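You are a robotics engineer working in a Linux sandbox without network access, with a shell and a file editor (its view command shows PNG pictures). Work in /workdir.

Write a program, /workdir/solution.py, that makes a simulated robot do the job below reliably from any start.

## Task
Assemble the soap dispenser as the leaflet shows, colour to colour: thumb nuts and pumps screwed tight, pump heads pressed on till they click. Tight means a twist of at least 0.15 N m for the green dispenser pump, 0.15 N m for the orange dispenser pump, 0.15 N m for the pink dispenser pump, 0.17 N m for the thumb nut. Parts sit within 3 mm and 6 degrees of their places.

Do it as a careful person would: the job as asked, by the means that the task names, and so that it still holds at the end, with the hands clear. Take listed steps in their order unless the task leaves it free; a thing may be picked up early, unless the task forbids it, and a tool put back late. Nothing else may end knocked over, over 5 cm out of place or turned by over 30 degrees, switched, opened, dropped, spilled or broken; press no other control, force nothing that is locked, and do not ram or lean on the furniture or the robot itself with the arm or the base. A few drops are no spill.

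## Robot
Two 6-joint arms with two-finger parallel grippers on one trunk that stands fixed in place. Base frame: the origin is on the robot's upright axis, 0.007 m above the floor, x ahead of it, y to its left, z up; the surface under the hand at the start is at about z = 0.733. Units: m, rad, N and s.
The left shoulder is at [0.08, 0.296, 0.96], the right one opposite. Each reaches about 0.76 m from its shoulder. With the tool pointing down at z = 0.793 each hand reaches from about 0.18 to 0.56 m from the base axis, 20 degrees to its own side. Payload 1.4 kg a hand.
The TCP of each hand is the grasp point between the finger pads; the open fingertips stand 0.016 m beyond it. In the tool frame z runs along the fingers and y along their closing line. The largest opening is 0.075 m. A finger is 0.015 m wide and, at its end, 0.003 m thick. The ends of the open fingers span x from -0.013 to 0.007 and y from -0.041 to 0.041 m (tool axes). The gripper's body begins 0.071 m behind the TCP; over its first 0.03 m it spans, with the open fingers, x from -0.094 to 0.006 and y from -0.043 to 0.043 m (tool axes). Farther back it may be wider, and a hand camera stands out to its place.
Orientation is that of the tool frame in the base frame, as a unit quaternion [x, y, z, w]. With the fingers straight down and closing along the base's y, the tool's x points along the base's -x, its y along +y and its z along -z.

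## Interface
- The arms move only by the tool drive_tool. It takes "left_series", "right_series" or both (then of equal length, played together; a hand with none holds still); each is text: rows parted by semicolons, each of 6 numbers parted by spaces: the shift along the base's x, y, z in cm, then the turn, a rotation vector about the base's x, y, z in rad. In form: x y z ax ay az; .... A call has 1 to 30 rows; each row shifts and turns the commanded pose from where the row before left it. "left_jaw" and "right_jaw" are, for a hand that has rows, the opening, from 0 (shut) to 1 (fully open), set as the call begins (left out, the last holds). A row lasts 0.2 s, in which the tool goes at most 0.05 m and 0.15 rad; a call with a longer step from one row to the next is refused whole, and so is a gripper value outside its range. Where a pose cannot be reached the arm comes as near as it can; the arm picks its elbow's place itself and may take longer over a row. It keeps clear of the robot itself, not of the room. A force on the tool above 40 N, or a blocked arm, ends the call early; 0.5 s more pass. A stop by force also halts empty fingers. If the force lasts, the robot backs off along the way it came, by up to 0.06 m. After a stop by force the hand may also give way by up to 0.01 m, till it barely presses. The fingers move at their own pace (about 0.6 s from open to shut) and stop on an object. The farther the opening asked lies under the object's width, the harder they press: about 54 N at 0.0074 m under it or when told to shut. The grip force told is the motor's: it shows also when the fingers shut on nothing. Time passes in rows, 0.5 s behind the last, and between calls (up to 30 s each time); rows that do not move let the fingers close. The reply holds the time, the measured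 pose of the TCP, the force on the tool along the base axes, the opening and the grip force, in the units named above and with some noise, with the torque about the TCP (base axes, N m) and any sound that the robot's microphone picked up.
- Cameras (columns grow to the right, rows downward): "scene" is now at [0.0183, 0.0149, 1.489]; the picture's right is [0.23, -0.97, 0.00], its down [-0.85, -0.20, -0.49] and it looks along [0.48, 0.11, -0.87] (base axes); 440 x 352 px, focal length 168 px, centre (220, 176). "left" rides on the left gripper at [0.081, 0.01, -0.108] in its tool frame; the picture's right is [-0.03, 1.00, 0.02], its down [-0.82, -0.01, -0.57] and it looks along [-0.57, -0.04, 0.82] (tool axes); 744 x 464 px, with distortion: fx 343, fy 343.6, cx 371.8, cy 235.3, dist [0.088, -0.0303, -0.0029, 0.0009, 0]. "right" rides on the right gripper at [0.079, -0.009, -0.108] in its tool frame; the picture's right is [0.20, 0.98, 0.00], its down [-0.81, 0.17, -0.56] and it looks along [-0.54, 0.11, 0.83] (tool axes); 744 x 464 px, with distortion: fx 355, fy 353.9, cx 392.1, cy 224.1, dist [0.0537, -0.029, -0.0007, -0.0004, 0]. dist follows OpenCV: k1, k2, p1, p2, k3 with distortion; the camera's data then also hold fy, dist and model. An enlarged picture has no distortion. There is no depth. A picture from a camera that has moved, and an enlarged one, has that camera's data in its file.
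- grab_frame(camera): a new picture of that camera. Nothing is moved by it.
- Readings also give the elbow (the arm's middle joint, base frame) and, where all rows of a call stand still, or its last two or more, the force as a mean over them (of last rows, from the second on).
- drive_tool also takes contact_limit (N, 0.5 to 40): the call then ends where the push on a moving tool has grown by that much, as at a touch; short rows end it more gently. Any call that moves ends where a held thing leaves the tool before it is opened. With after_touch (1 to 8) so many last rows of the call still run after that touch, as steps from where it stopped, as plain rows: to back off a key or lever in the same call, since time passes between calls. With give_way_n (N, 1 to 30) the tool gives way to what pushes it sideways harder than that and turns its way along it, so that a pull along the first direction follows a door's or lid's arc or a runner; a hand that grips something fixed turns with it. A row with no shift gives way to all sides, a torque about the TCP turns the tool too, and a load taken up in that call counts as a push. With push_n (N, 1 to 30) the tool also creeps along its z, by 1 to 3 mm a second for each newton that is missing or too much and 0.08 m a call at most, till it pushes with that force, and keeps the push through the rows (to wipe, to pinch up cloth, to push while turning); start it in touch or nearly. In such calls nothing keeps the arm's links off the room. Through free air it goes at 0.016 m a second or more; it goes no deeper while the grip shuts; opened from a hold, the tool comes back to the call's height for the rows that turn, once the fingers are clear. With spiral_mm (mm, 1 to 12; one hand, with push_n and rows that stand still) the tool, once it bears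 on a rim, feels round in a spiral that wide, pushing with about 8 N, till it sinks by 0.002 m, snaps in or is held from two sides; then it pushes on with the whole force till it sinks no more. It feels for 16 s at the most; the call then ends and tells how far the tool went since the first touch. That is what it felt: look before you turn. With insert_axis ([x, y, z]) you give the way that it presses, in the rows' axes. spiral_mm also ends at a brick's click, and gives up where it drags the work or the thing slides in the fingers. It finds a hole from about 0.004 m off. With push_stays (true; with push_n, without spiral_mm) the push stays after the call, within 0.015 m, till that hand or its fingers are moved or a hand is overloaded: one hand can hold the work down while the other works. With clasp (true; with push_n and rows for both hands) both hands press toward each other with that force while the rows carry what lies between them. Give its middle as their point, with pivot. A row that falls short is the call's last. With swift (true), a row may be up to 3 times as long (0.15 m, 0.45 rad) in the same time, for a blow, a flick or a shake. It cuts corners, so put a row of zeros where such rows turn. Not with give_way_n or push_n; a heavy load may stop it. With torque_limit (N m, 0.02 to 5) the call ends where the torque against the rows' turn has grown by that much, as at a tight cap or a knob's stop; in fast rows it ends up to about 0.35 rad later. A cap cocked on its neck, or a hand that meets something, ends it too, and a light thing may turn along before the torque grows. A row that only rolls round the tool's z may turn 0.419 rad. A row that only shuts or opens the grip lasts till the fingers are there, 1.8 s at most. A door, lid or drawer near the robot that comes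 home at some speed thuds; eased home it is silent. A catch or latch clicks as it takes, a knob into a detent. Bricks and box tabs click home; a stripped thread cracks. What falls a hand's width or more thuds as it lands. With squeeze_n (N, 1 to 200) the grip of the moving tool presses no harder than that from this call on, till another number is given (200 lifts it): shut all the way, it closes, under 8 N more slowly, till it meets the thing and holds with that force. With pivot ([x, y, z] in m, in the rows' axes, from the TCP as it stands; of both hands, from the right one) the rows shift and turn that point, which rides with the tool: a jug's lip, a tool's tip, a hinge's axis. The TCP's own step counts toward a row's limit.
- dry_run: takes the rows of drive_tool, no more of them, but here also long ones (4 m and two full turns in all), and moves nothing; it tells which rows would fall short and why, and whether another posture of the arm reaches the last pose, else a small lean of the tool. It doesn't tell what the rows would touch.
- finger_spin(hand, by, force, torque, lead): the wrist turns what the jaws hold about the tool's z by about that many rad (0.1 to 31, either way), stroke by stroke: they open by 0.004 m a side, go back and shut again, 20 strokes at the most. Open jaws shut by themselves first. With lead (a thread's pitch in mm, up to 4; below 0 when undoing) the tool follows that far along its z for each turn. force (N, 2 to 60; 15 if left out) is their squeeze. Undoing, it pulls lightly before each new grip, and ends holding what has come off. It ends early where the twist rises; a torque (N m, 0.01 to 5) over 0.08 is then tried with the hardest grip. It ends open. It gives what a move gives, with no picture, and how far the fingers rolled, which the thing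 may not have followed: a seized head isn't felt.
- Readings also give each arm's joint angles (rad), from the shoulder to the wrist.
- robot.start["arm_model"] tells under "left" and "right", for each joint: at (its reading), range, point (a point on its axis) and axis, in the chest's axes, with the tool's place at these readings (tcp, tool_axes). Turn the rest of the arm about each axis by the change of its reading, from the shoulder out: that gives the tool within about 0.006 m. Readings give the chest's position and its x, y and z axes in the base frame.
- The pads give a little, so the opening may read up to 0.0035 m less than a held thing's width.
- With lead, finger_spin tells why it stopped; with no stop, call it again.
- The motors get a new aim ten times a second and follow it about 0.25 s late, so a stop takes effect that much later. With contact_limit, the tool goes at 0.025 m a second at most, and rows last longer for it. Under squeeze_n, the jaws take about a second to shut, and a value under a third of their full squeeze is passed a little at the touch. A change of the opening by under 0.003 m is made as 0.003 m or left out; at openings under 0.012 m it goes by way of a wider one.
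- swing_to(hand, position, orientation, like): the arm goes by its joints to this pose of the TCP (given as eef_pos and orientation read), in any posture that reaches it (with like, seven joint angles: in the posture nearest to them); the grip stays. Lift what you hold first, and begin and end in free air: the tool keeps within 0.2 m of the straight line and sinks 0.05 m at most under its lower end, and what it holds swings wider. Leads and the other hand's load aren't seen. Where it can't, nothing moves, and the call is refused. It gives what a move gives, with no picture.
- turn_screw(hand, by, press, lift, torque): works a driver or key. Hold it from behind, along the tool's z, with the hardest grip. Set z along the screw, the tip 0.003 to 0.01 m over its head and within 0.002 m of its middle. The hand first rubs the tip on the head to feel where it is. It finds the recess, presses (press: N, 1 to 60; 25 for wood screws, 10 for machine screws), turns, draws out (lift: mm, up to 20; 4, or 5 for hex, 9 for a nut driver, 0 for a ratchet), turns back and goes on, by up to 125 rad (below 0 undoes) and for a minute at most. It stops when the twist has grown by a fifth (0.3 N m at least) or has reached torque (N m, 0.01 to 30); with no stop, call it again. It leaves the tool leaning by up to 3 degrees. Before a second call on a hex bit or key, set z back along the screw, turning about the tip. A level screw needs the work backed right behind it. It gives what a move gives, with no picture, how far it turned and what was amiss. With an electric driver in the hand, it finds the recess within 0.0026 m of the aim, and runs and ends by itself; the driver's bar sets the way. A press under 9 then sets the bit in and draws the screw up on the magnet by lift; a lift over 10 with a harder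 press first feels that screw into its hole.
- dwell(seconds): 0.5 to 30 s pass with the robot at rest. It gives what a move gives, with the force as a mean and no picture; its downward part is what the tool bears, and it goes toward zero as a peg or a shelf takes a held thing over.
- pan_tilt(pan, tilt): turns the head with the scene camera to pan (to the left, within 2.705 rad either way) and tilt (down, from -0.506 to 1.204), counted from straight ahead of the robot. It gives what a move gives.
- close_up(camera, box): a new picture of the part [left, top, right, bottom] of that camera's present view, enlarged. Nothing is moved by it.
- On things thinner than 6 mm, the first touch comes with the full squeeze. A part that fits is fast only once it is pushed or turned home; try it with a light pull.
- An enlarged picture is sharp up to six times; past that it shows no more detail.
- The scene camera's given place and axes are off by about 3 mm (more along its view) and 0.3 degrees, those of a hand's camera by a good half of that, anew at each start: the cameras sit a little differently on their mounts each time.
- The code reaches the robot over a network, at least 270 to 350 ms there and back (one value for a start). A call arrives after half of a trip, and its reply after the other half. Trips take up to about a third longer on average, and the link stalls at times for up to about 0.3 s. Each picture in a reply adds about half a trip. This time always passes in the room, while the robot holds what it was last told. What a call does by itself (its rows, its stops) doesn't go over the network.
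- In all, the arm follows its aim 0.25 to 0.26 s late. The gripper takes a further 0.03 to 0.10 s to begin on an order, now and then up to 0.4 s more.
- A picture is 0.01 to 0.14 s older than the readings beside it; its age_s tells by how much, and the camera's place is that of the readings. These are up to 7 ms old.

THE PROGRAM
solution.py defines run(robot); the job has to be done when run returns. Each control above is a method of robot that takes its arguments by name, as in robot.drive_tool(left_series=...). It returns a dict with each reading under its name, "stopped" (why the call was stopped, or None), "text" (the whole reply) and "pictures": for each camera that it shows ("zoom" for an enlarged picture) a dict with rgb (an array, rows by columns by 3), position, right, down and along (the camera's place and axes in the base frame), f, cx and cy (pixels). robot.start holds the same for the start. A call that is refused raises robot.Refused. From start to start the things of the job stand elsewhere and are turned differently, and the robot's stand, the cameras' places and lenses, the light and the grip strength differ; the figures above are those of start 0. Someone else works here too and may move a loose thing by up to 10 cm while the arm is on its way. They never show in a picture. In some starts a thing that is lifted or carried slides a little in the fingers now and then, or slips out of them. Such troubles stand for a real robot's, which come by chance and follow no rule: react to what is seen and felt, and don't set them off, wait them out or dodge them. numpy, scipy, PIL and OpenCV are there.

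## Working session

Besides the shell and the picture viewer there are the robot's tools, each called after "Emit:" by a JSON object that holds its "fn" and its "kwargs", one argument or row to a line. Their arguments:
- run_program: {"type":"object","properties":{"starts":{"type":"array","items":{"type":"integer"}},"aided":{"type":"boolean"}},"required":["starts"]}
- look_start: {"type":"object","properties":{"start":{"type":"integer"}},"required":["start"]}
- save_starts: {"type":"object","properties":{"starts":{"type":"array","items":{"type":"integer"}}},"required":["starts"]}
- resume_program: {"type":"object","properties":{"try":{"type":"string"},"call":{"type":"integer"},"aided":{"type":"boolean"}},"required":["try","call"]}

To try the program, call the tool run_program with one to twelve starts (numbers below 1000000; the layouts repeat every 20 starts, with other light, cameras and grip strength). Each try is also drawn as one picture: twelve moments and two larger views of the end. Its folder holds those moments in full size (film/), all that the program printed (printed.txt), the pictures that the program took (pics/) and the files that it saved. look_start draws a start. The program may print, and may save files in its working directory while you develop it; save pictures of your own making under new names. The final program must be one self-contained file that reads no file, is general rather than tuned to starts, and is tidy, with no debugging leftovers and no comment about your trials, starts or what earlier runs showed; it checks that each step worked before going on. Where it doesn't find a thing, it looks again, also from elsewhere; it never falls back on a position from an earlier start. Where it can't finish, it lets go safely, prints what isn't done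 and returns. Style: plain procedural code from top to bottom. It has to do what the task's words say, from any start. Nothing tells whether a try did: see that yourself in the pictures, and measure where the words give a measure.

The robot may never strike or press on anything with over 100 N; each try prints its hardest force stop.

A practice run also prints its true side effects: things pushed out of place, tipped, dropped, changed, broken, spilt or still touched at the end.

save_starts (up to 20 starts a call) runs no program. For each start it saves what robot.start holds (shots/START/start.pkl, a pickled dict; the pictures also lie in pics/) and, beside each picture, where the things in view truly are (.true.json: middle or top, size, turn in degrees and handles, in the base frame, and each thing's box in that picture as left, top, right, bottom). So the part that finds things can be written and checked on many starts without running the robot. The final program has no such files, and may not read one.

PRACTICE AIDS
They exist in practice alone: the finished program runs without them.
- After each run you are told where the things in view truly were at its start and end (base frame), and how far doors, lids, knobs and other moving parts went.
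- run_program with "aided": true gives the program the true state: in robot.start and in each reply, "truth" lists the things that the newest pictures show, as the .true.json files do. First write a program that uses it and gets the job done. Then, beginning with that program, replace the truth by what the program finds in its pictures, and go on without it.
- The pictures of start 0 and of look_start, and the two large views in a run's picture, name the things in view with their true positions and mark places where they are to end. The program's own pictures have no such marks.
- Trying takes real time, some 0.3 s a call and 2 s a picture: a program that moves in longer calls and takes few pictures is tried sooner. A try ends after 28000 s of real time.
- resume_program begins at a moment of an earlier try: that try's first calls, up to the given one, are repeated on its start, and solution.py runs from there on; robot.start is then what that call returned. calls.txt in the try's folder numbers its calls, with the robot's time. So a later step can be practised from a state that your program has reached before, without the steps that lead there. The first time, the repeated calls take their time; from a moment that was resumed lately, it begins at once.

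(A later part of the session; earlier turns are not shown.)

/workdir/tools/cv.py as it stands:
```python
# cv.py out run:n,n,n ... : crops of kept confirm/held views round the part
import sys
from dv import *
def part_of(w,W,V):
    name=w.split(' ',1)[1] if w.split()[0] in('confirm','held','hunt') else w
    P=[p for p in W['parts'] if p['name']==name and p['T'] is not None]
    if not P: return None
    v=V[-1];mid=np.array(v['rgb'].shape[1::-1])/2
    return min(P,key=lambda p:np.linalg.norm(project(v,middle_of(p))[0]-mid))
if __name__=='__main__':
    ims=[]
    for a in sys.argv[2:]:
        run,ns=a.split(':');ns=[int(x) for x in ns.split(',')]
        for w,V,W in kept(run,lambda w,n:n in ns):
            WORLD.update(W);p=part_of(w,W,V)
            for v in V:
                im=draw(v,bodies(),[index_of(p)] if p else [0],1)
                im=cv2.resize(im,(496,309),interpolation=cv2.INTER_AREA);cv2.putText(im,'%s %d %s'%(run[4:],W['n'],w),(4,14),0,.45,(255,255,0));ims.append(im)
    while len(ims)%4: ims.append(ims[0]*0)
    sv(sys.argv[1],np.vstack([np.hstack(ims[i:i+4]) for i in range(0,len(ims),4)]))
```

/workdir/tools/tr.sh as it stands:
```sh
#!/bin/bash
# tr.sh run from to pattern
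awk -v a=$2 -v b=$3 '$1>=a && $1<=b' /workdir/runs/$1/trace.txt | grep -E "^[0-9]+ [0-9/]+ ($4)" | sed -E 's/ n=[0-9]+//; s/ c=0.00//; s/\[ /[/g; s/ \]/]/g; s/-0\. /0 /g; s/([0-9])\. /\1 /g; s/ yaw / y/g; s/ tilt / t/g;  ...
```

```bash
cd /workdir; cat src/b_model.py; tools/tr.sh 019_start112 189 235 'do|TROUBLE|lower|seen|held|grip|settle' 170
```

```text
# ---------------------------------------------------------------- the kit

ANY, WOOD, BROWN, DESK, BLACK, STEEL, CHROME, WHITE, GREEN, ORANGE, PINK = range(11)
COLOURS = {GREEN: "green", ORANGE: "orange", PINK: "pink"}
PAINT = np.array([[80, 70, 50], [112, 72, 32], [75, 42, 18], [50, 70, 55], [22, 19, 16], [105, 92, 72],
                  [95, 82, 65], [175, 158, 135], [38, 95, 45], [160, 66, 20], [160, 80, 80]], float)
BOX, ROD, HOLE, DOME = range(4)
POCKET_PITCH, POST_X, FLOOR_Z, SHOULDER_Z, STUD_Z, RACK_X, RACK_Z, DESK_Z = 66, 120, 3.5, 83.8, 101.5, 220, 53.8, -12.5
BAR_TOP, PUMP_Z, HEAD_Z = 91.7, 92.7, 115
RACK_HOLES = (-135, -55, 25)
CONTENTS = {"bottle": COLOURS, "bar": [BLACK], "pump": COLOURS, "head": COLOURS, "nut": [CHROME, CHROME]}
# Heights (mm) over its seat at which a part meets the rim of its counterpart, and at which it comes to rest on it.
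DROPS = {"bottle": (20, 0), "bar": (18, 0), "nut": (10, 5.8), "pump": (10.5, 7.1), "head": (12.3, 9.8)}

# The world frame stands on the board under the holder's middle: x along the holder, y to the leaflet.
WORLD = {"size": 1.0, "parts": [], "screens": []}
WORK_AREA = np.array([[-0.43, -0.24], [0.38, 0.19]])


def box(paint, x, y, z, rounding=0.0):
    ends = np.array([x, y, z], float)
    return [BOX, paint, *ends.mean(1), *np.abs(ends[:, 1] - ends[:, 0]) / 2, rounding]


def rod(paint, x, y, z, radius, rounding=0.0, kind=ROD):
    return [kind, paint, x, y, (z[0] + z[1]) / 2, radius, radius, (z[1] - z[0]) / 2, rounding]


def span(middle, half):
    return middle - half, middle + half


def kit(millimetres):
    """Metres at this kit's size for millimetres of the drawing."""
    return np.asarray(millimetres, float) * WORLD["size"] / 1000


def solids(rows):
    rows = np.array(rows, float)
    return np.c_[rows[:, :2], kit(rows[:, 2:])]


def part_shape(kind, paint):
    """A part's solids; z runs up from its seat and its front faces -y."""
    if kind == "bottle":
        return solids([box(paint, span(0, 23), span(0, 19), (0, 79.8), 4.1), rod(paint, 0, 0, (79.8, 99.7), 10.05, 0.7),
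                       box(WHITE, span(0, 17.1), (-19.3, -19), (27.7, 61.4)),
                       box(WHITE, span(0, 17.1), (19, 19.3), (27.7, 61.4)), rod(paint, 0, 0, (5, 99.7), 6.8, kind=HOLE)])
    if kind == "bar":
        return solids([box(BLACK, span(0, 135), span(0, 17), (0, 7.9))]
                      + [rod(BLACK, i * POCKET_PITCH, 0, (0, 7.9), 11.6, kind=HOLE) for i in (-1, 0, 1)]
                      + [rod(BLACK, x, 0, (0, 7.9), 4, kind=HOLE) for x in (-POST_X, POST_X)])
    if kind == "nut":
        return solids([rod(CHROME, 0, 0, (0, 13.4), 11.9, 1.0), rod(BLACK, 0, 0, (0, 11), 3.6, kind=HOLE),
                       rod(CHROME, 0, 0, (13.4, 14.7), 9, kind=DOME), rod(CHROME, 0, 0, (14.7, 16), 6, kind=DOME)])
    if kind == "pump":
        return solids([rod(paint, 0, 0, (0, 15.1), 15, 0.7), rod(WHITE, 0, 0, (-43.7, 0), 2.6),
                       rod(WHITE, 0, 0, (15.1, 22.3), 6.5), rod(WHITE, 0, 0, (22.3, 33.8), 4, 0.5)])
    return solids([rod(paint, 0, 0, (0, 18.8), 11), rod(paint, 0, 0, (20.6, 21), 9),
                   box(paint, span(0, 4), (-28, -6), (12.9, 19.7), 1.8), rod(paint, 0, 0, (0, 12), 5.2, kind=HOLE)])


def new_part(kind, paint):
    shape = part_shape(kind, paint)
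    solid = shape[shape[:, 0] != HOLE]
    outline = np.concatenate([contour(solid, np.full(3, side), 0.002)[0] for side in (1.0, -1.0)])
    return {"kind": kind, "paint": paint, "name": (COLOURS.get(paint, "") + " " + kind).strip(), "shape": shape,
            "outline": outline, "middle": shape[0, 2:5], "radius": np.linalg.norm(outline - shape[0, 2:5], axis=1).max(),
            "T": None, "last": None, "ruled_out": [], "sure": False, "landmark": False, "fitted": False, "done": False}


def middle_of(part):
    return apply(part["T"], part["middle"])


def resting_poses(part):
    """The ways in which a part can lie on a level top with its middle over the origin, the upright one first."""
    side, flipped = rot([np.pi / 2, 0, 0]), rot([np.pi, 0, 0])
    attitudes = {"bottle": [np.eye(3), side, side @ rot(UP * np.pi / 2)], "bar": [np.eye(3), side],
                 "nut": [np.eye(3), side, flipped], "pump": [side],
                 "head": [np.eye(3), side @ rot(UP * 1.3), side @ rot(UP * -1.3), flipped]}[part["kind"]]
    return [pose(-np.r_[(R @ part["middle"])[:2], (part["outline"] @ R[2]).min()], R) for R in attitudes]


def board_shape(order):
    """The desk, the board and all that is fixed to it; order gives the pockets' colours from the left."""
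    rows = [box(WOOD, span(0, 288.8), (-203.9, 93.9), (DESK_Z, 0)), box(DESK, (-560, 420), (-232, 220), (-30, DESK_Z)),
            box(STEEL, span(0, 134.6), span(0, 28), (0, FLOOR_Z)), box(BROWN, (200, 240), (-169.7, 60), (45.8, RACK_Z)),
            box(BROWN, (200, 240), (-169.7, -162.1), (0, 45.8)), box(BROWN, (200, 240), (52.4, 60), (0, 45.8))]
    for s in (-1, 1):
        rows += [rod(CHROME, s * POST_X, 0, (FLOOR_Z, SHOULDER_Z), 6), rod(CHROME, s * POST_X, 0, (SHOULDER_Z, STUD_Z), 2.8),
                 box(BROWN, span(0, 99.7), (s * 28, s * 40.4), (0, FLOOR_Z)),
                 box(BROWN, (s * 134.6, s * 147.3), span(0, 19.9), (0, FLOOR_Z)),
                 box(BROWN, span(s * 97, 2.6), (-116.6, -73.1), (0, 11.7))]
        rows += [rod(STEEL, s * x, y, (FLOOR_Z, 3.8), 2.9) for x, y in ((72, 34.5), (72, -34.5), (141.7, 0))]
    for i, colour in zip((-1, 0, 1), order):
        x = i * POCKET_PITCH
        rows += [box(colour, span(x, 19), span(0, 15), (FLOOR_Z, 3.7)), box(colour, span(x, 21.1), (-22.9, -22.6), (7.3, 20)),
                 rod(BROWN, 60 * i - 60, -159.8, (0, 6.9), 3.1)]
        for s in (-1, 1):
            rows += [box(BLACK, span(x, 26.6), (s * 22.6, s * 20), (FLOOR_Z, 23.4)),
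                     box(BLACK, (x + s * 26.6, x + s * 24), span(0, 22.6), (FLOOR_Z, 23.4))]
    return solids(rows)


def bodies():
    return [WORLD["board"]] + [p for p in WORLD["parts"] if p["T"] is not None]


def index_of(part):
    return next(i for i, b in enumerate(bodies()) if b is part)


def parts_of(kind):
    return [p for p in WORLD["parts"] if p["kind"] == kind]


def rack_seats():
    return [pose(kit([RACK_X, y, RACK_Z])) for y in RACK_HOLES]


def seats_of(part):
    """The free places in which a part may end."""
    if part["paint"] in COLOURS:
        across = [(WORLD["order"].index(part["paint"]) - 1) * POCKET_PITCH]
    else:
        across = [-POST_X, POST_X] if part["kind"] == "nut" else [0]
    height = {"bottle": FLOOR_Z, "bar": SHOULDER_Z, "nut": BAR_TOP, "pump": PUMP_Z, "head": HEAD_Z}[part["kind"]]
    taken = [p["T"][0, 3] for p in parts_of(part["kind"]) if p["fitted"] and p is not part]
    return [pose(kit([x, 0, height])) for x in across if all(abs(kit(x) - t) > 0.02 for t in taken)]
189 do nut left True lean 50 [123.1 0 103.6] y-15 t0.0
195 seen nut f=0.68 s=0.23 c=-0.05 [-0.9 -0.5 0.3][0 0 0.] at [184.7 -96.8 9.9] y0 t0.0 TRUE [184.8 -97.7 8.] y-161 t0
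198 seen nut f=0.72 s=0.24 c=-0.01 [-0.7 -0.1 0.1][0 0 -0.] at [184 -96.9 10.] y-0 t0.0 TRUE [184.8 -97.7 8.] y-161 t0
201 settle left 2 0.70
202 grip 23.4 24.41
205 held nut f=0.71 s=0.26 [1.4 0.2 -0.5][-0.3 0.9 0.4] at [178.5 -98 34.] y-0 t2.2 TRUE [180.4 -98.7 32.] y-160 t1
205 held nut f=0.72 s=0.26 [1.9 0.2 -1.2][-0.3 1.3 0.3] at [177.8 -98.2 34.1] y-0 t2.5 TRUE [180.4 -98.7 32.] y-160 t1
210 held nut f=0.70 s=0.22 [0.1 0.3 -0.3][-0.2 0.3 0.2] at [121.4 4.4 125.4] y-15 t0.5 TRUE [122.7 2.8 123.2] y-175 t0
210 held nut f=0.43 s=0.14 [-1.2 -0.3 5.1][0.1 7.1 -0.3] at [127.6 3.9 122.9] y-15 t7.4 TRUE [122.7 2.8 123.2] y-175 t0
213 held nut f=0.66 s=0.24 [0.1 0.1 -0.2][-0.1 0.2 0.1] at [122.5 1.7 122.3] y-15 t0.2 TRUE [125.3 -0.4 121.2] y-175 t1
213 held nut f=0.39 s=0.17 [-3.7 0.2 9.2][0 2.6 -0.1] at [132.6 1.7 119.5] y-15 t2.6 TRUE [125.3 -0.4 121.2] y-175 t1
215 settle left 2 0.54
216 lower 0 [2.2 1.1 10.4][0.1 -0.5 -0.2] F [-1.7 -0.6 1.3] [0 0.03 -0.03] dq [-7 18 24 -20 14 -8.] open 23.4 grip 58.3
218 held nut f=0.72 s=0.23 [0.1 -0.1 0.][0.1 0.1 -0.1] at [125.1 1.2 114.5] y-15 t0.5 TRUE [127.4 0.1 113.1] y-175 t2
218 held nut f=0.25 s=0.09 [1.2 0.7 2.1][-0.3 11.6 0.1] at [128 1.9 112.1] y-15 t11.0 TRUE [127.4 0.1 113.1] y-175 t2
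219 lower 0 [5.3 1.8 12.][0.4 -1.7 -0.4] F [3.5 1.3 1.3] [-0.09 0.23 0.04] dq [3 -3 20 -1 3 4.] open 23.4 grip 59.4
221 held nut f=0.68 s=0.23 [0.1 0 -0.][0 0.1 -0.] at [127.9 1.2 115.] y-15 t1.6 TRUE [127.4 0.1 113.1] y-175 t2
221 held nut f=0.68 s=0.23 [0.1 0 -0.1][0 0.1 -0.] at [127.9 1.3 115.] y-15 t1.5 TRUE [127.4 0.1 113.1] y-175 t2
224 held nut f=0.75 s=0.24 [0 0 0.1][0 0.1 -0.] at [121.9 1 116.3] y-15 t1.3 TRUE [124.5 -1 114.1] y-175 t1
224 held nut f=0.72 s=0.24 [0 0 0.1][0 0.1 0.] at [121.9 1 116.3] y-15 t1.2 TRUE [124.5 -1 114.1] y-175 t1
229 settle left 5 0.85
230 lower 1 [3.9 3 10.4][0.3 -1 0.1] F [1.8 1.3 1.3] [-0.07 0.11 -0.07] dq [-6 13 25 -7 7 -4.] open 23.4 grip 58.5
232 held nut f=0.75 s=0.23 [-0.1 0 0.1][0 0.2 -0.] at [127.1 2.6 114.4] y-15 t0.8 TRUE [127.4 0.1 113.1] y-175 t2
232 held nut f=0.78 s=0.23 [-0.1 0 0.1][0.1 0.2 -0.1] at [127.1 2.5 114.4] y-15 t0.8 TRUE [127.4 0.1 113.1] y-175 t2
233 lower 1 [4.5 3.9 11.4][0.5 -1.7 -0.1] F [3.4 1.7 0.8] [-0.02 0.14 -0.01] dq [1 -3 19 4 -2 4.] open 23.4 grip 58.6
235 held nut f=0.67 s=0.23 [0.2 0.2 -0.1][0 0.3 0.] at [127.4 3.3 114.8] y-15 t1.5 TRUE [127.4 0.1 113.1] y-175 t2
235 held nut f=0.26 s=0.10 [1 0.7 2.3][-0.3 10.9 0.2] at [130.7 3.8 112.6] y-15 t9.3 TRUE [130.4 1.2 113.1] y-175 t3
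```

```bash
cd /workdir/tools; python3 cv.py /tmp/a.png 019_start112:198,205,213,218 019_start118:471,486,490,493 2>&1 | tail -3; cd ..; tools/tr.sh 019_start118 471 510 'do|TROUBLE|lower|seen|held|grip' 170
```

```text
471 do nut right True lean 50 [109.3 0 92.] y-105 t0.0
475 seen nut f=0.58 s=0.18 c=0.17 [0 0.1 0.3][0 0 -0.] at [247.8 -165.5 8.8] y0 t0.0 TRUE [249.2 -163.6 7.8] y-163 t0
478 seen nut f=0.60 s=0.20 c=0.08 [0.2 -0.2 0.][0 0 -0.] at [248 -165.8 8.8] y-0 t0.0 TRUE [249.2 -163.6 7.8] y-163 t0
483 grip 20.8 21.68
486 held nut f=0.70 s=0.30 [0.6 -0.1 -1.5][0.1 -0.4 -0.1] at [247.2 -168.3 37.4] y-0 t0.4 TRUE [247.2 -164.5 36.3] y-164 t1
486 held nut f=0.76 s=0.34 [1.6 -0.1 -2.9][0 0.5 0.] at [248 -169.7 37.6] y-0 t0.5 TRUE [247.2 -164.5 36.3] y-164 t1
491 held nut f=0.73 s=0.35 [-0.1 -0.1 -0.1][0 0 -0.1] at [108.2 -1.3 109.3] y-105 t0.5 TRUE [112.4 0.5 107.8] y91 t1
491 held nut f=0.65 s=0.29 [4.9 -0.4 -6.9][0.1 6 -0.1] at [101 -3.5 109.8] y-105 t6.3 TRUE [112.4 0.5 107.8] y91 t1
494 held nut f=0.74 s=0.36 [0 0 0.][0 -0.1 0.] at [108.3 -1.8 103.5] y-105 t0.4 TRUE [113.2 -0.1 102.] y91 t1
494 held nut f=0.76 s=0.33 [5.9 -0.3 -7.7][0.1 7.3 -0.1] at [100 -4.3 103.9] y-105 t7.5 TRUE [113.2 -0.1 102.] y91 t1
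496 lower 0 [1.3 3.5 9.6][0.9 -0.6 0.1] F [-1.2 3.5 6.] [-0.18 0.06 0.02] dq [-5 19 14 1 13 8.] open 20.8 grip 52.8
498 held nut f=0.73 s=0.34 [-0.1 0.1 0.1][0.1 0 -0.1] at [110.6 3.5 101.9] y-105 t1.1 TRUE [114.6 5 101.] y91 t2
498 held nut f=0.75 s=0.29 [5.3 -0.3 -7.2][0.2 6.8 -0.2] at [102.9 1.2 102.2] y-105 t5.9 TRUE [113.2 -0.1 102.] y91 t1
499 lower 0 [0.3 3.2 9.6][1.5 -0.9 -0.1] F [0.1 -4 1.] [0.13 0.06 0.07] dq [1 10 -7 15 4 5.] open 20.8 grip 53.2
501 held nut f=0.71 s=0.35 [0 0 0.1][0 0 -0.] at [110.1 2.8 102.] y-105 t1.8 TRUE [114 4.2 101.] y91 t3
501 held nut f=0.74 s=0.30 [5.1 -0.2 -6.8][0.2 6.6 -0.2] at [102.8 0.8 102.2] y-105 t5.4 TRUE [113.2 -0.1 102.] y91 t1
504 held nut f=0.74 s=0.36 [0 -0.1 -0.][0 0 0.1] at [107.2 -1.4 104.4] y-105 t0.2 TRUE [111 0.4 102.9] y91 t1
504 held nut f=0.68 s=0.32 [5.7 -0.2 -7.5][0.2 6.9 -0.2] at [99.2 -3.6 104.7] y-105 t7.1 TRUE [111 0.4 102.9] y91 t1
507 lower 1 [-0.6 0.7 9.4][0.2 -0.3 -0.] F [-0.3 0.3 1.4] [-0.11 0.04 0.04] dq [-5 22 -8 -3 10 7.] open 20.8 grip 53.
509 held nut f=0.71 s=0.33 [0.1 0 -0.1][0 0.1 -0.] at [108.8 0.7 101.8] y-105 t0.3 TRUE [112.8 2.7 100.] y91 t2
509 held nut f=0.65 s=0.27 [4.6 -0.3 -6.2][0 6.2 0.] at [102.4 -1.3 102.2] y-105 t5.8 TRUE [111 0.4 102.9] y91 t1
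510 lower 1 [0.4 4.4 9.8][1.3 -0.9 -0.2] F [0.4 4 2.2] [-0.12 0.07 0.07] dq [2 2 10 3 4 5.] open 20.8 grip 52.6
```

View /tmp/a.png

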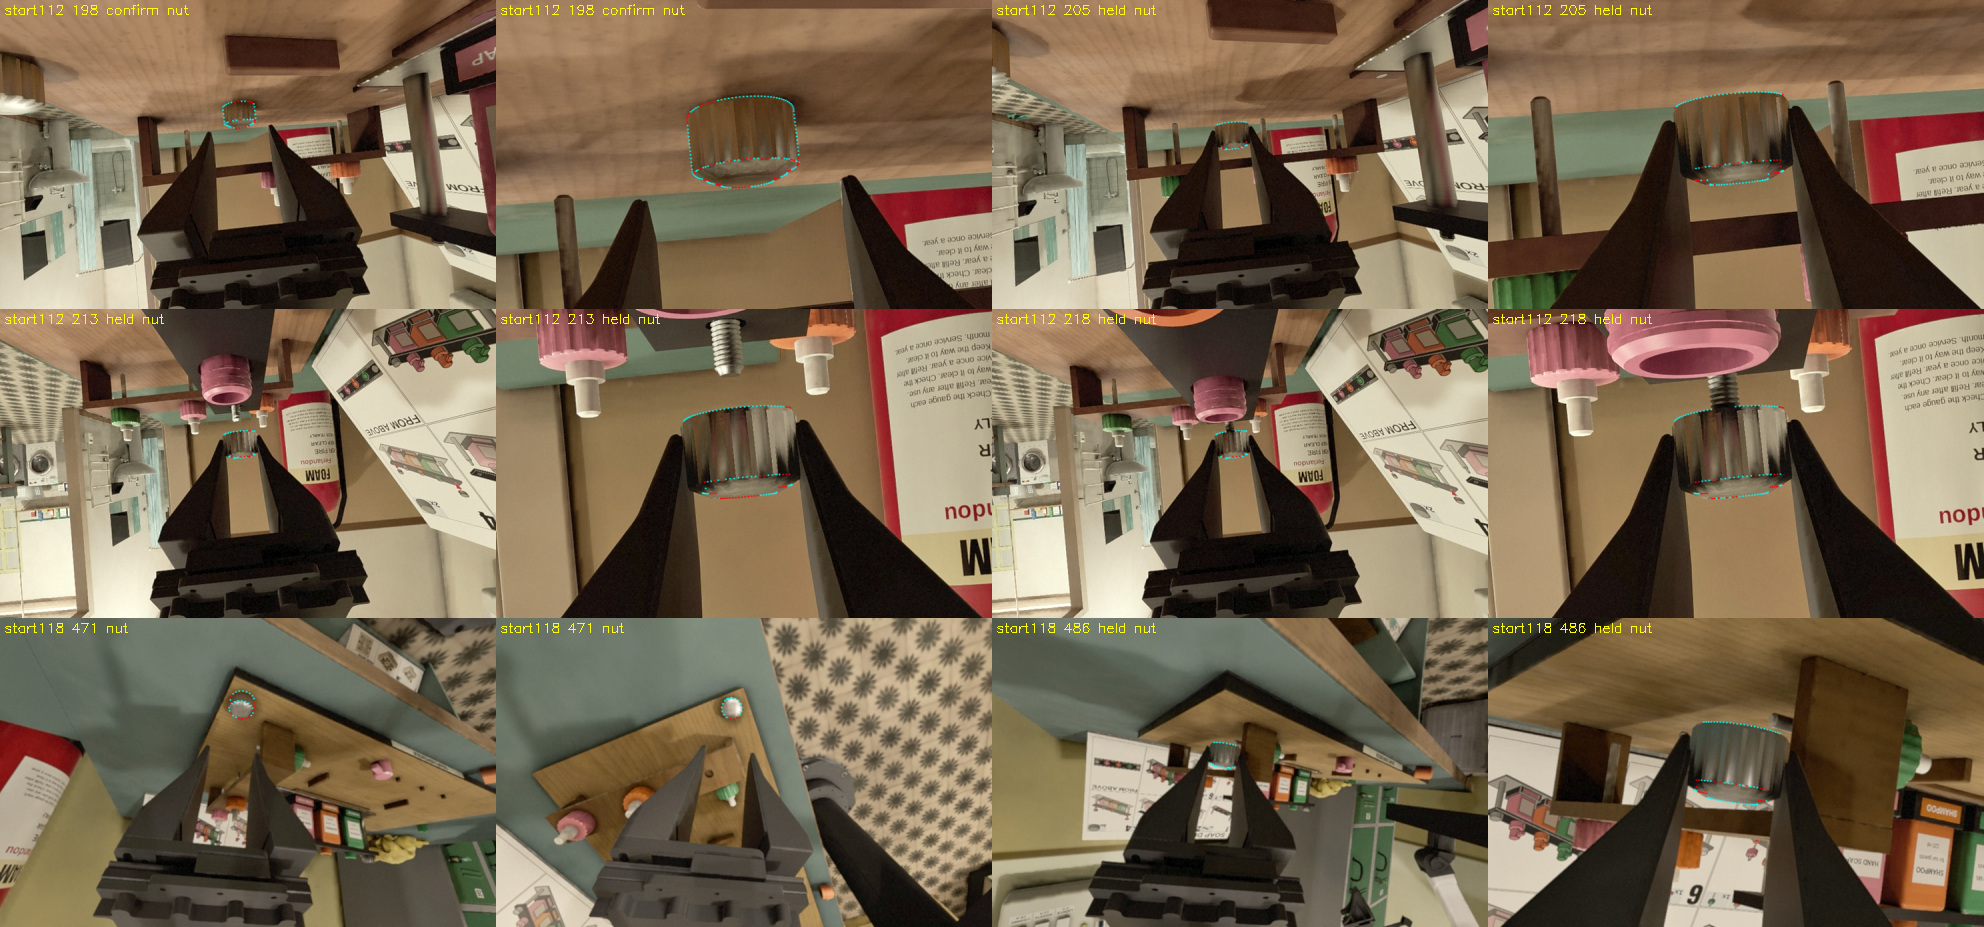

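```bash
cd /workdir; tools/tr.sh 019_start105 1285 1330 'do|TROUBLE|lower|below|held|grip' 170 | awk '!(/held/ && ++n%2==0)' | sed 's/orange //'; echo; tools/tr.sh 019_start114 745 775 'do|TROUBLE|lower|below|held|grip' 170 | awk '!(/held/ && ++n%2==0)' | sed 's/pink //'
```

```text
1287 lower 0 [-0.7 -0.7 37.3][-0.3 0 0.1] F [0.3 5.7 0.3] [-0.37 0.08 0.02] dq [4 -16 10 -12 -3 -1.] open 28.3 grip 51.9
1290 held pump f=0.62 s=0.25 [0.2 -0.1 -0.3][0.2 1.2 -0.1] at [1.1 -1 104.5] y30 t1.3 TRUE [0.7 -0.7 104.2] y-69 t1
1290 below bottle f=0.53 s=0.19 [-0.3 0.2 0.][0 0 0.] at [-0.1 -0.4 52.8] y-0 t0.0 TRUE [-0.7 -0.7 53.6] y0 t0
1294 lower 0 [0.3 1.3 10.1][0.3 0.2 0.1] F [0.6 4.7 2.7] [-0.22 0.01 0.02] dq [-3 -11 26 -23 3 6.] open 28.3 grip 52.1
1296 held pump f=0.66 s=0.30 [0 0 -0.2][0.1 0.2 -0.1] at [0 0.7 97.5] y30 t0.2 TRUE [-0.7 0.7 97.2] y-69 t1
1297 lower 0 [-0.1 1.8 9.4][0.7 0.1 0.] F [1 -0.4 1.2] [-0.08 0.07 0.04] dq [5 -2 15 -12 -14 5.] open 28.1 grip 51.7
1299 held pump f=0.65 s=0.30 [0.3 0 -0.4][-0.2 2.2 0.2] at [0.1 1.3 97.1] y30 t1.4 TRUE [-0.8 2.1 96.2] y-70 t1
1302 held pump f=0.68 s=0.31 [-0.2 0.2 0.3][-0.2 0.3 0.2] at [-1.1 -1 97.7] y30 t0.9 TRUE [-2.1 -0.8 97.2] y-70 t0
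1302 below bottle f=0.49 s=0.35 [-0.9 1.8 0.][0 0 0.] at [-1 1.4 52.8] y-0 t0.0 TRUE [-0.7 0.7 53.6] y-1 t0
1308 lower 1 [-1.7 3.5 11.1][0.6 0.4 0.1] F [1.3 1.3 6.5] [-0.18 0 0.01] dq [5 13 29 -18 -14 2.] open 28.1 grip 52.3
1310 held pump f=0.62 s=0.29 [0.3 -0.2 -0.6][0.1 1.4 -0.1] at [-1 5 98.8] y30 t0.7 TRUE [-1.8 5.5 98.2] y-72 t0
1311 lower 1 [-2.2 3.7 11.6][1 0.1 0.2] F [1 -3.3 2.8] [0.05 0.01 0.05] dq [8 -2 22 -15 -14 5.] open 28.1 grip 52.2
1313 held pump f=0.62 s=0.27 [0.3 -0.1 -0.7][0 0.9 -0.] at [-1 4.7 98.8] y30 t0.4 TRUE [-1.8 5.5 98.2] y-72 t0
1316 held pump f=0.67 s=0.29 [0.2 0 -0.2][0 0.3 0.] at [-0.9 2.3 99.2] y30 t0.4 TRUE [-2.3 3.4 98.2] y-72 t0
1316 below bottle f=0.49 s=0.30 [0 0.1 0.][0 0 0.] at [-1 1.5 52.8] y-0 t0.0 TRUE [-0.7 0.7 53.6] y0 t0
1319 lower 2 [0.7 -0.2 10.][0.1 0.2 0.1] F [2 -1.1 4.7] [-0.07 0 0.01] dq [-2 13 28 -28 2 2.] open 28.1 grip 51.7
1321 held pump f=0.71 s=0.31 [0.3 0 -0.4][0 0.2 0.] at [-0.2 0.9 97.3] y30 t0.1 TRUE [-1.6 2.7 97.2] y-72 t0
1322 lower 2 [0.2 0.1 11.1][0.8 0.4 -0.1] F [1.2 5 2.7] [-0.27 0.05 0.04] dq [9 3 11 -11 -17 1.] open 28.1 grip 52.2
1324 held pump f=0.71 s=0.27 [0.1 -0.1 -0.3][0 0.7 -0.] at [0.1 1.4 97.8] y30 t0.1 TRUE [-1.6 2.7 97.2] y-73 t0
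1327 held pump f=0.67 s=0.28 [0.1 0 -0.2][0 0 0.] at [-0.5 -1.4 100.3] y30 t0.8 TRUE [-2.1 0.6 99.2] y-73 t1
1327 below bottle f=0.50 s=0.32 [-0.4 0.1 0.][0 0 0.] at [-1.3 1.6 52.8] y-0 t0.0 TRUE [-0.7 0.7 53.6] y0 t0
1330 lower 3 [0.8 1.9 11.3][0.4 0.2 -0.1] F [0.6 -0.5 3.9] [-0.12 -0.05 0.01] dq [6 23 13 -15 -5 -1.] open 28.1 grip 51.9

750 lower 0 [0.1 0.9 8.7][0.6 -0.2 -0.2] F [-1.1 1.1 3.4] [-0.08 0.04 0.] dq [-6 19 11 -9 14 -5.] open 27.0 grip 54.7
752 held pump f=0.72 s=0.30 [0.7 -0.1 -0.6][0.1 3.5 -0.1] at [63.1 0.1 92.7] y-75 t3.0 TRUE [64.1 0.7 93.2] y-153 t1
753 lower 0 [-2.1 0 5.7][0.4 -0.1 0.1] F [-0.6 0.4 1.6] [-0.05 0 0.06] dq [0 -4 9 10 16 3.] open 27.0 grip 54.9
755 held pump f=0.78 s=0.29 [0.9 -0.1 -1.3][0.1 4.1 -0.1] at [60.4 -1.5 88.8] y-75 t3.7 TRUE [62.7 0.6 89.2] y-152 t0
758 held pump f=0.73 s=0.29 [0.8 -0.2 -1.2][0.2 2 -0.2] at [59.4 -2.6 88.9] y-74 t3.2 TRUE [62.1 -0.2 89.2] y-152 t0
758 below bottle f=0.68 s=0.39 [0.3 0.6 0.][0 0 0.] at [64 0.4 50.6] y180 t0.0 TRUE [62.1 -0.2 51.1] y0 t0
767 lower 1 [-0.4 -2 8.5][-0.6 -0.5 0.1] F [-2.7 -1.5 4.7] [-0.07 -0.01 -0.02] dq [-11 19 15 -30 -2 -1.] open 27.0 grip 54.7
769 held pump f=0.76 s=0.36 [0.1 -0.1 -0.5][0 0.5 0.] at [60.8 -1.4 93.1] y-75 t0.7 TRUE [65.4 2.3 94.2] y-152 t2
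770 lower 1 [-5.1 -1.5 9.7][0.6 -0.5 0.4] F [-2.8 5.1 3.2] [-0.25 -0.03 -0.03] dq [-7 12 -9 17 24 7.] open 27.0 grip 55.3
772 held pump f=0.74 s=0.36 [0.2 0.1 -0.3][-0.1 0.3 0.1] at [58.8 -1.6 92.5] y-75 t0.5 TRUE [64.6 2.9 93.2] y-152 t3
774 held pump f=0.90 s=0.40 [-0.1 -0.1 0.2][0 0.1 -0.1] at [61.1 -2.1 96.3] y-74 t0.9 TRUE [66.8 2.5 97.2] y-152 t2
774 below bottle f=0.65 s=0.31 [0.2 0.3 0.][0 0 0.] at [64.2 0.7 50.6] y180 t0.0 TRUE [62.7 0.6 51.1] y0 t0
```

```bash
cd /workdir; sed -n '1,226p' src/d_arm.py; sed -n '/^def restate_aims/,/^def drive/p;/^def travel/,$p' src/d_arm.py
```

```text
# ---------------------------------------------------------------- where the hands truly are

# Per arm: joint offsets, sag per N m, the mount's nudge, the camera's nudge, passing joint errors. Last: the scale.
ERRORS = {"left": slice(0, 30), "right": slice(30, 60)}
PASSING = np.radians([0.06, 0.05, 0.05, 0.06, 0.06, 0.06])
ARM_DOUBT = np.r_[np.radians([0.8, 0.8, 1, 3, 2.5, 3]), np.radians([0.001, 0.03, 0.05, 0.12, 0.25, 0.001]),
                  0.013, 0.01, 0.007, np.radians([0.45, 0.45, 0.5]), [0.0018] * 3, np.radians([0.2] * 3), PASSING]
ARM_GUESS = np.r_[np.zeros(6), np.radians([0, 0.035, 0.02, 0.33, 0.45, 0]), 0, 0, 0, 0, -0.011, 0, np.zeros(12)]
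PLAY = np.radians([0.13, 0.03, 0.0, 0.02, 0.10, 0.03])
FRICTION = np.array([0.007, 0.013, 0.011, 0.011, 0.009, 0.006])
STIFFNESS = np.array([80.0, 80, 80, 10, 10, 10])
FULL_OPENING = 0.075
CALIBRATION = {}
ARM = {"left": {}, "right": {}}


def weight_torques(hand, q):
    places, axes, T = chain(hand, q)
    middles = [places[..., 1:3, :].mean(-2), places[..., 2:4, :].mean(-2), places[..., 3:5, :].mean(-2), places[..., 4, :],
               T[..., :3, 3] + T[..., :3, :3] @ [-0.04, 0, -0.09]]
    torques = np.zeros(np.shape(q))
    for link, (mass, middle) in enumerate(zip((1.3, 1.0, 0.45, 0.4, 0.75), middles), 2):
        lever = middle[..., None, :] - places[..., :link, :]
        torques[..., :link] += (np.cross(lever, -9.81 * mass * UP) * axes[..., :link, :]).sum(-1)
    return torques


def joint_errors(hand, q, x):
    e = x[ERRORS[hand]]
    return e[:6] + e[6:12] * weight_torques(hand, q) + e[24:]


def mounting(hand, x):
    return WORLD["base"] @ nudged(pose(ARM_BASE[hand]), x[ERRORS[hand]][12:18]) @ pose(-ARM_BASE[hand])


def rescaled(T, factor):
    """Poses moved away from the head camera, whose pictures leave the kit's distance open."""
    T = np.array(T)
    T[..., :3, 3] = WORLD["eye"][:3, 3] + (T[..., :3, 3] - WORLD["eye"][:3, 3]) * factor
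    return T


def true_tool(hand, q, x=None):
    x = CALIBRATION["x"] if x is None else x
    return rescaled(mounting(hand, x) @ fk(hand, q + joint_errors(hand, q, x)), 1 + x[-1])


def solve(hand, T):
    """Motor angles that truly bring the tool to world poses, and their room to the limits."""
    x = CALIBRATION["x"]
    q, room = ik(hand, inv(mounting(hand, x)) @ rescaled(T, 1 / (1 + x[-1])))
    q = q - joint_errors(hand, q, x)
    return q, np.minimum(room + 0.02, np.minimum(q - JOINT_LOW, JOINT_HIGH - q).min(-1))


def joints(hand):
    return ARM[hand]["q"] + ARM[hand]["play"]


def tool(hand):
    return true_tool(hand, joints(hand))


def true_camera(hand, x):
    mount = nudged(ARM[hand]["mount"], x[ERRORS[hand]][18:24])
    return true_tool(hand, joints(hand), x) @ pose(mount[:3, 3] * (1 + x[-1]), mount[:3, :3])


def take_readings(reply):
    for hand, arm in ARM.items():
        q = (np.delete(reply[hand + "_joint angles"], 2) - JOINT_ZERO) * JOINT_SIGN[hand]
        T = pose(reply[hand + "_eef_pos"], Rotation.from_quat(reply[hand + "_orientation"]).as_matrix())
        weights = np.array([6, 6, 6, 1, 1, 1])
        A = np.r_[jacobian(hand, q) * weights[:, None], np.eye(6)]
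        q = q + np.linalg.lstsq(A, np.r_[gap(fk(hand, q), T) * weights, np.zeros(6)], rcond=None)[0]
        moved = q - arm.get("q", q)
        arm.update(q=q, moved=moved, play=np.clip(arm["play"] - moved, -PLAY, PLAY), travel=arm["travel"] + np.abs(moved),
                   opening=reply[hand + "_opening"], wrench=np.r_[reply[hand + "_ft_force"], reply[hand + "_moment"]])
        carry(hand)


def carry(hand):
    part = ARM[hand]["held"]
    if part is not None:
        part["T"] = tool(hand) @ part["in_hand"]


def wake(robot):
    CALIBRATION.update(x=np.r_[ARM_GUESS, ARM_GUESS, 0.0], cover=np.diag(np.r_[ARM_DOUBT, ARM_DOUBT, 0.015] ** 2))
    for arm in ARM.values():
        arm.clear()
        arm.update(play=np.zeros(6), travel=np.zeros(6), held=None, bias=np.zeros(6), trips=0)
    take_readings(robot.start)
    for hand, arm in ARM.items():
        arm.update(aim=arm["q"], jaw=FULL_OPENING, frame=robot.start["pictures"][hand]["rgb"].shape[1::-1],
                   lens=view_of(robot.start["pictures"][hand]))
        arm["mount"] = inv(fk(hand, arm["q"])) @ arm["lens"]["T"]


def hide_own_hand(view, hand):
    half, T = ARM[hand]["opening"] / 2 - 0.0015, tool(hand)
    finger = np.array([[8, 0, 18], [-6, 0, 18], [8, 6, 18], [-6, 6, 18], [8, 0, -70], [-70, 0, -42], [-96, 0, -70],
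                       [8, 33, -45], [8, 33, -70], [-96, 33, -45]]) / 1000 + [0, half, 0]
    palm = np.array([[x, y, z] for x in (8, -96) for y in (-60, 60) for z in (-57, -85)]) / 1000
    for corners in (finger, finger * [1, -1, 1], palm):
        hull = cv2.convexHull(np.clip(project(view, apply(T, corners))[0], -2e4, 2e4).astype(np.int32))
        cv2.fillConvexPoly(view["hidden"], hull, 1)


def hide_arms(view, hands):
    for hand in hands:
        points, radii = arm_balls(hand, joints(hand)[None], ARM[hand]["opening"])
        upper_arm = np.linspace(apply(WORLD["base"], ARM_BASE[hand]), points[0, -1], 6)
        for uv, depth, radius in zip(*project(view, np.r_[points[0], upper_arm]), np.r_[radii, [0.05] * 6]):
            if depth > 0.1:
                cv2.circle(view["hidden"], uv.astype(int).tolist(), int(view["f"] * (radius + 0.005) / depth), 1, -1)


def zoom_box(frame, middle, zoom):
    half = np.array(frame) / zoom / 2
    middle = np.clip(middle, half, frame - half)
    return [float(v) for v in np.r_[middle - half, middle + half]]


def hand_picture(robot, hand, at=None, zoom=1.0):
    arm, T = ARM[hand], true_camera(hand, CALIBRATION["x"])
    middle = np.zeros(2) if at is None else project(dict(arm["lens"], T=T), at)[0]
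    reply = robot.close_up(camera=hand, box=zoom_box(arm["frame"], middle, zoom))
    view = view_of(reply["pictures"]["zoom"])
    view["T"] = T
    hide_own_hand(view, hand)
    hide_arms(view, [other_hand(hand)])
    return view


def locate_hand(robot, hand, doubtful=None):
    """Take a picture, find the hand camera's true pose from it and improve the arm's calibration."""
    arm, x, cover = ARM[hand], CALIBRATION["x"], CALIBRATION["cover"]
    passing = np.arange(len(x))[ERRORS[hand]][24:]
    kept = np.ones(len(x))
    kept[passing] = np.exp(-arm["travel"] / 0.15 - 0.15)
    x, cover = x * kept, cover * np.outer(kept, kept)
    cover[passing, passing] += (1 - kept[passing] ** 2) * PASSING ** 2
    CALIBRATION.update(x=x, cover=cover)
    arm["travel"] = np.zeros(6)
    carry(hand)
    view = hand_picture(robot, hand)
    expected = view["T"]
    J = np.zeros((6, len(x)))
    for i in np.r_[ERRORS[hand], len(x) - 1]:
        J[:, i] = gap(expected, true_camera(hand, x + 1e-5 * np.eye(len(x))[i])) / 1e-5
    prior = 1.5 * J @ cover @ J.T + spread(0.001, 0.25) ** 2
    steady = [i for i, b in enumerate(bodies()) if b is not doubtful and b is not arm["held"] and b["landmark"]]
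    fit = align([view], bodies(), steady, [view], expected[:3, 3], np.linalg.cholesky(prior))
    view["located"] = fit["count"] > 60 and fit["found"] > 0.42 and fit["far"] < 6
    trace("locate", hand, fit, gap(expected, view["T"]))
    if view["located"]:
        known = np.linalg.inv(fit["cover"])
        gained = known - np.linalg.inv(prior)
        blunt = np.linalg.inv(np.eye(6) + gained @ spread(0.00012, 0.03) ** 2)
        cover = np.linalg.inv(np.linalg.inv(cover) + J.T @ blunt @ gained @ J)
        CALIBRATION.update(x=x + cover @ J.T @ blunt @ known @ gap(expected, view["T"]), cover=(cover + cover.T) / 2)
    view["T"] = true_camera(hand, CALIBRATION["x"])
    carry(hand)
    return view


# ---------------------------------------------------------------- keeping clear

def finger_balls():
    balls = []
    for z in (14.5, 10, 4, -3, -12, -22, -35, -52):
        radius = min(2.5 + 0.27 * (16 - z) + 0.0022 * (16 - z) ** 2, 28) / 2
        back = np.interp(-z, (-16, 0, 20, 37, 50), (-4, -19, -35, -55, -95)) + radius
        balls += [[x, radius, z, radius] for x in np.linspace(back, 6.5 - radius, 4)]
    return np.array(balls) / 1000


DECK_EDGE = 0.164
TRUNK = np.array([box(ANY, (-0.2, DECK_EDGE), (-0.5, 0.5), (0.805, 0.85)), rod(ANY, 0, 0, (0, 1.6), 0.06)]
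                 + [rod(ANY, *ARM_BASE[h][:2], (0.84, 1.1), 0.058) for h in HANDS])
FINGER_BALLS = finger_balls()
PALM_BALLS = np.array([[x, y, -73, 15] for x in (-81, -57, -32, -8) for y in (-30, 0, 30)] + [[-82, 0, -95, 18]]
                      + [[-44, 0, z, 32] for z in (-100, -125, -150, -172)]) / 1000


def hand_balls(hand, opening):
    """Balls (x, y, z, radius) that fill the hand and its camera, in the tool frame."""
    mount = ARM[hand]["mount"]
    case = mount[:3, 3] - 0.02 * mount[:3, 2]
    stalk = np.c_[np.linspace([-0.01, 0, case[2]], case, 8), [0.007] * 7 + [0.019]]
    finger = FINGER_BALLS + [0, opening / 2, 0, 0]
    return np.r_[finger, finger * [1, -1, 1, 1], PALM_BALLS, stalk]


def part_balls(part):
    """Balls that fill a part, in its own frame."""
    balls = []
    for kind, _, *numbers in part["shape"]:
        middle, half = np.array(numbers[:3]), np.array(numbers[3:6])
        radius = min(half.min(), 0.012)
        if kind != HOLE and radius > 0.001:
            counts = np.ceil(half / max(radius, 0.007) - 0.01).astype(int)
            grid = np.meshgrid(*[np.linspace(radius - h, h - radius, n) for h, n in zip(half, counts)])
            balls += [[*(middle + p), radius] for p in np.stack(grid, -1).reshape(-1, 3)]
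    return np.array(balls)


def arm_balls(hand, q, opening, load=None):
    """World places (batch, ball, 3) and radii of the balls that fill an arm and its load."""
    own = hand_balls(hand, opening)
    if load is not None:
        extra = part_balls(load)
        own = np.r_[own, np.c_[apply(load["in_hand"], extra[:, :3]), extra[:, 3]]]
    x = CALIBRATION["x"]
    places, axes, T = chain(hand, q + joint_errors(hand, q, x))
    limbs = [places[:, 4] + 0.055 * axes[:, 4], places[:, 3:5].mean(1) + 0.03 * axes[:, 4]]
    limbs += [places[:, 3] + (places[:, 2] - places[:, 3]) * t for t in np.linspace(0, 1, 6)]
    points = np.concatenate([own[:, :3] @ T[:, :3, :3].transpose(0, 2, 1) + T[:, None, :3, 3], np.stack(limbs, 1)], 1)
    eye = WORLD["eye"][:3, 3]
    return eye + (apply(mounting(hand, x), points) - eye) * (1 + x[-1]), np.r_[own[:, 3], 0.042, 0.042, [0.05] * 6]


def restate_aims(robot):
    """A stop resets both hands' commanded poses, from which all rows count; set them anew."""
    for hand, arm in ARM.items():
        T = fk(hand, arm["aim"])
        try:
            take_readings(robot.swing_to(hand=hand, position=T[:3, 3].tolist(),
                                         orientation=Rotation.from_matrix(T[:3, :3]).as_quat().tolist(),
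                                         like=np.insert(arm["aim"] * JOINT_SIGN[hand] + JOINT_ZERO, 2, 0).tolist()))
        except robot.Refused as refusal:
            trace("refused", hand, refusal)
            arm["aim"] = arm["q"]


def drive(robot, hand, aims, jaw=None, **options):
def travel(robot, hand, goal):
    """Take the arm to these joint angles through free air."""
    arm, route = ARM[hand], find_route(hand, goal, 0.02) or find_route(hand, goal, 0.007)
    if route is None:
        return False
    for q in route:
        if np.abs(q - joints(hand)).max() > 0.004:
            ease = min(0.5, 0.008 / np.linalg.norm((q - joints(hand)) * LEVERS))
            path = [joints(hand) + (q - joints(hand)) * t for t in (ease, 1 - ease, 1)]
            if not drive(robot, hand, led(hand, path)):
                return False
            arm["trips"] += 1
            arm["bias"] += np.clip(q - joints(hand), -0.02, 0.02) * (np.abs(arm["moved"]) > 0.02) / min(arm["trips"] + 2, 10)
    return True


def set_jaw(robot, hand, opening, **options):
    drive(robot, hand, [ARM[hand]["aim"]], opening, **options)


def strain(hand, q, force=(0, 0, 0), torque=(0, 0, 0)):
    """How far the aims have to lie beyond the joints for the tool to exert this world force and torque."""
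    R = WORLD["base"][:3, :3]
    return jacobian(hand, q).T @ np.r_[R.T @ force, R.T @ torque] / STIFFNESS


def rest_posture(hand):
    """The folded posture in which an arm is least in the head camera's and the other arm's way."""
    side, eye = 1 if hand == "left" else -1, WORLD["eye"][:3, 3]
    q = np.array([[side * turn, back, fold, 1.3, 0, 0] for turn in np.arange(0, 0.85, 0.05) for back in (-0.5, -0.4, -0.3)
                  for fold in (0.1, 0.25, 0.4)])
    points, radii = arm_balls(hand, q, FULL_OPENING)
    room = np.minimum(distances(furniture(), points, radii, 0.045), (points[..., 2] - radii).min(1) - 0.09)
    shadow = eye + (points - eye) * eye[2] / (eye[2] - points[..., 2:])
    covered = np.array([points, shadow])[..., :2]
    intrusion = (np.minimum(covered - WORK_AREA[0], WORK_AREA[1] - covered).min(3) + radii).max((0, 2))
    return q[np.argmin(np.maximum(intrusion, 0) - 6 * room + 0.02 * np.abs(q[:, :2]).sum(1))]


def park(robot, hand):
    goal = ARM[hand]["rest"]
    return np.abs(goal - joints(hand)).max() < 0.15 or travel(robot, hand, goal)


def calibrate(robot, hand):
    """Look at the holder from several postures till the arm's errors are known."""
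    rng = np.random.default_rng(2)
    n = 1500
    q = rng.uniform([-1.2, -0.3, -0.7, 0.2, -0.8, -1.8], [1.2, 1.0, 0.8, 1.45, 0.8, 1.8], (n, 6))
    camera = true_tool(hand, q) @ ARM[hand]["mount"]
    sight = np.einsum("nji,nj->ni", camera[:, :3, :3], [0, -0.04, 0] - camera[:, :3, 3])
    q = q[(np.abs(sight[:, 0]) < 0.5 * sight[:, 2]) & (np.abs(sight[:, 1] / sight[:, 2] + 0.2) < 0.25) & (sight[:, 2] < 0.45)]
    q = q[distances(obstacles(), *arm_balls(hand, q, FULL_OPENING), 0.06) > 0.055]
    q = q[(true_tool(hand, q)[:, 2, 3] > 0.16) & (clearance(hand, q, []) > 0.025)]
    visited = [joints(hand)]
    located = 0
    while located < 5 and len(visited) < 10 and len(q):
        visited.append(q[np.linalg.norm(q[:, None] - np.array(visited), axis=2).min(1).argmax()])
        if travel(robot, hand, visited[-1]):
            located += locate_hand(robot, hand)["located"]
    return located >= 3
```

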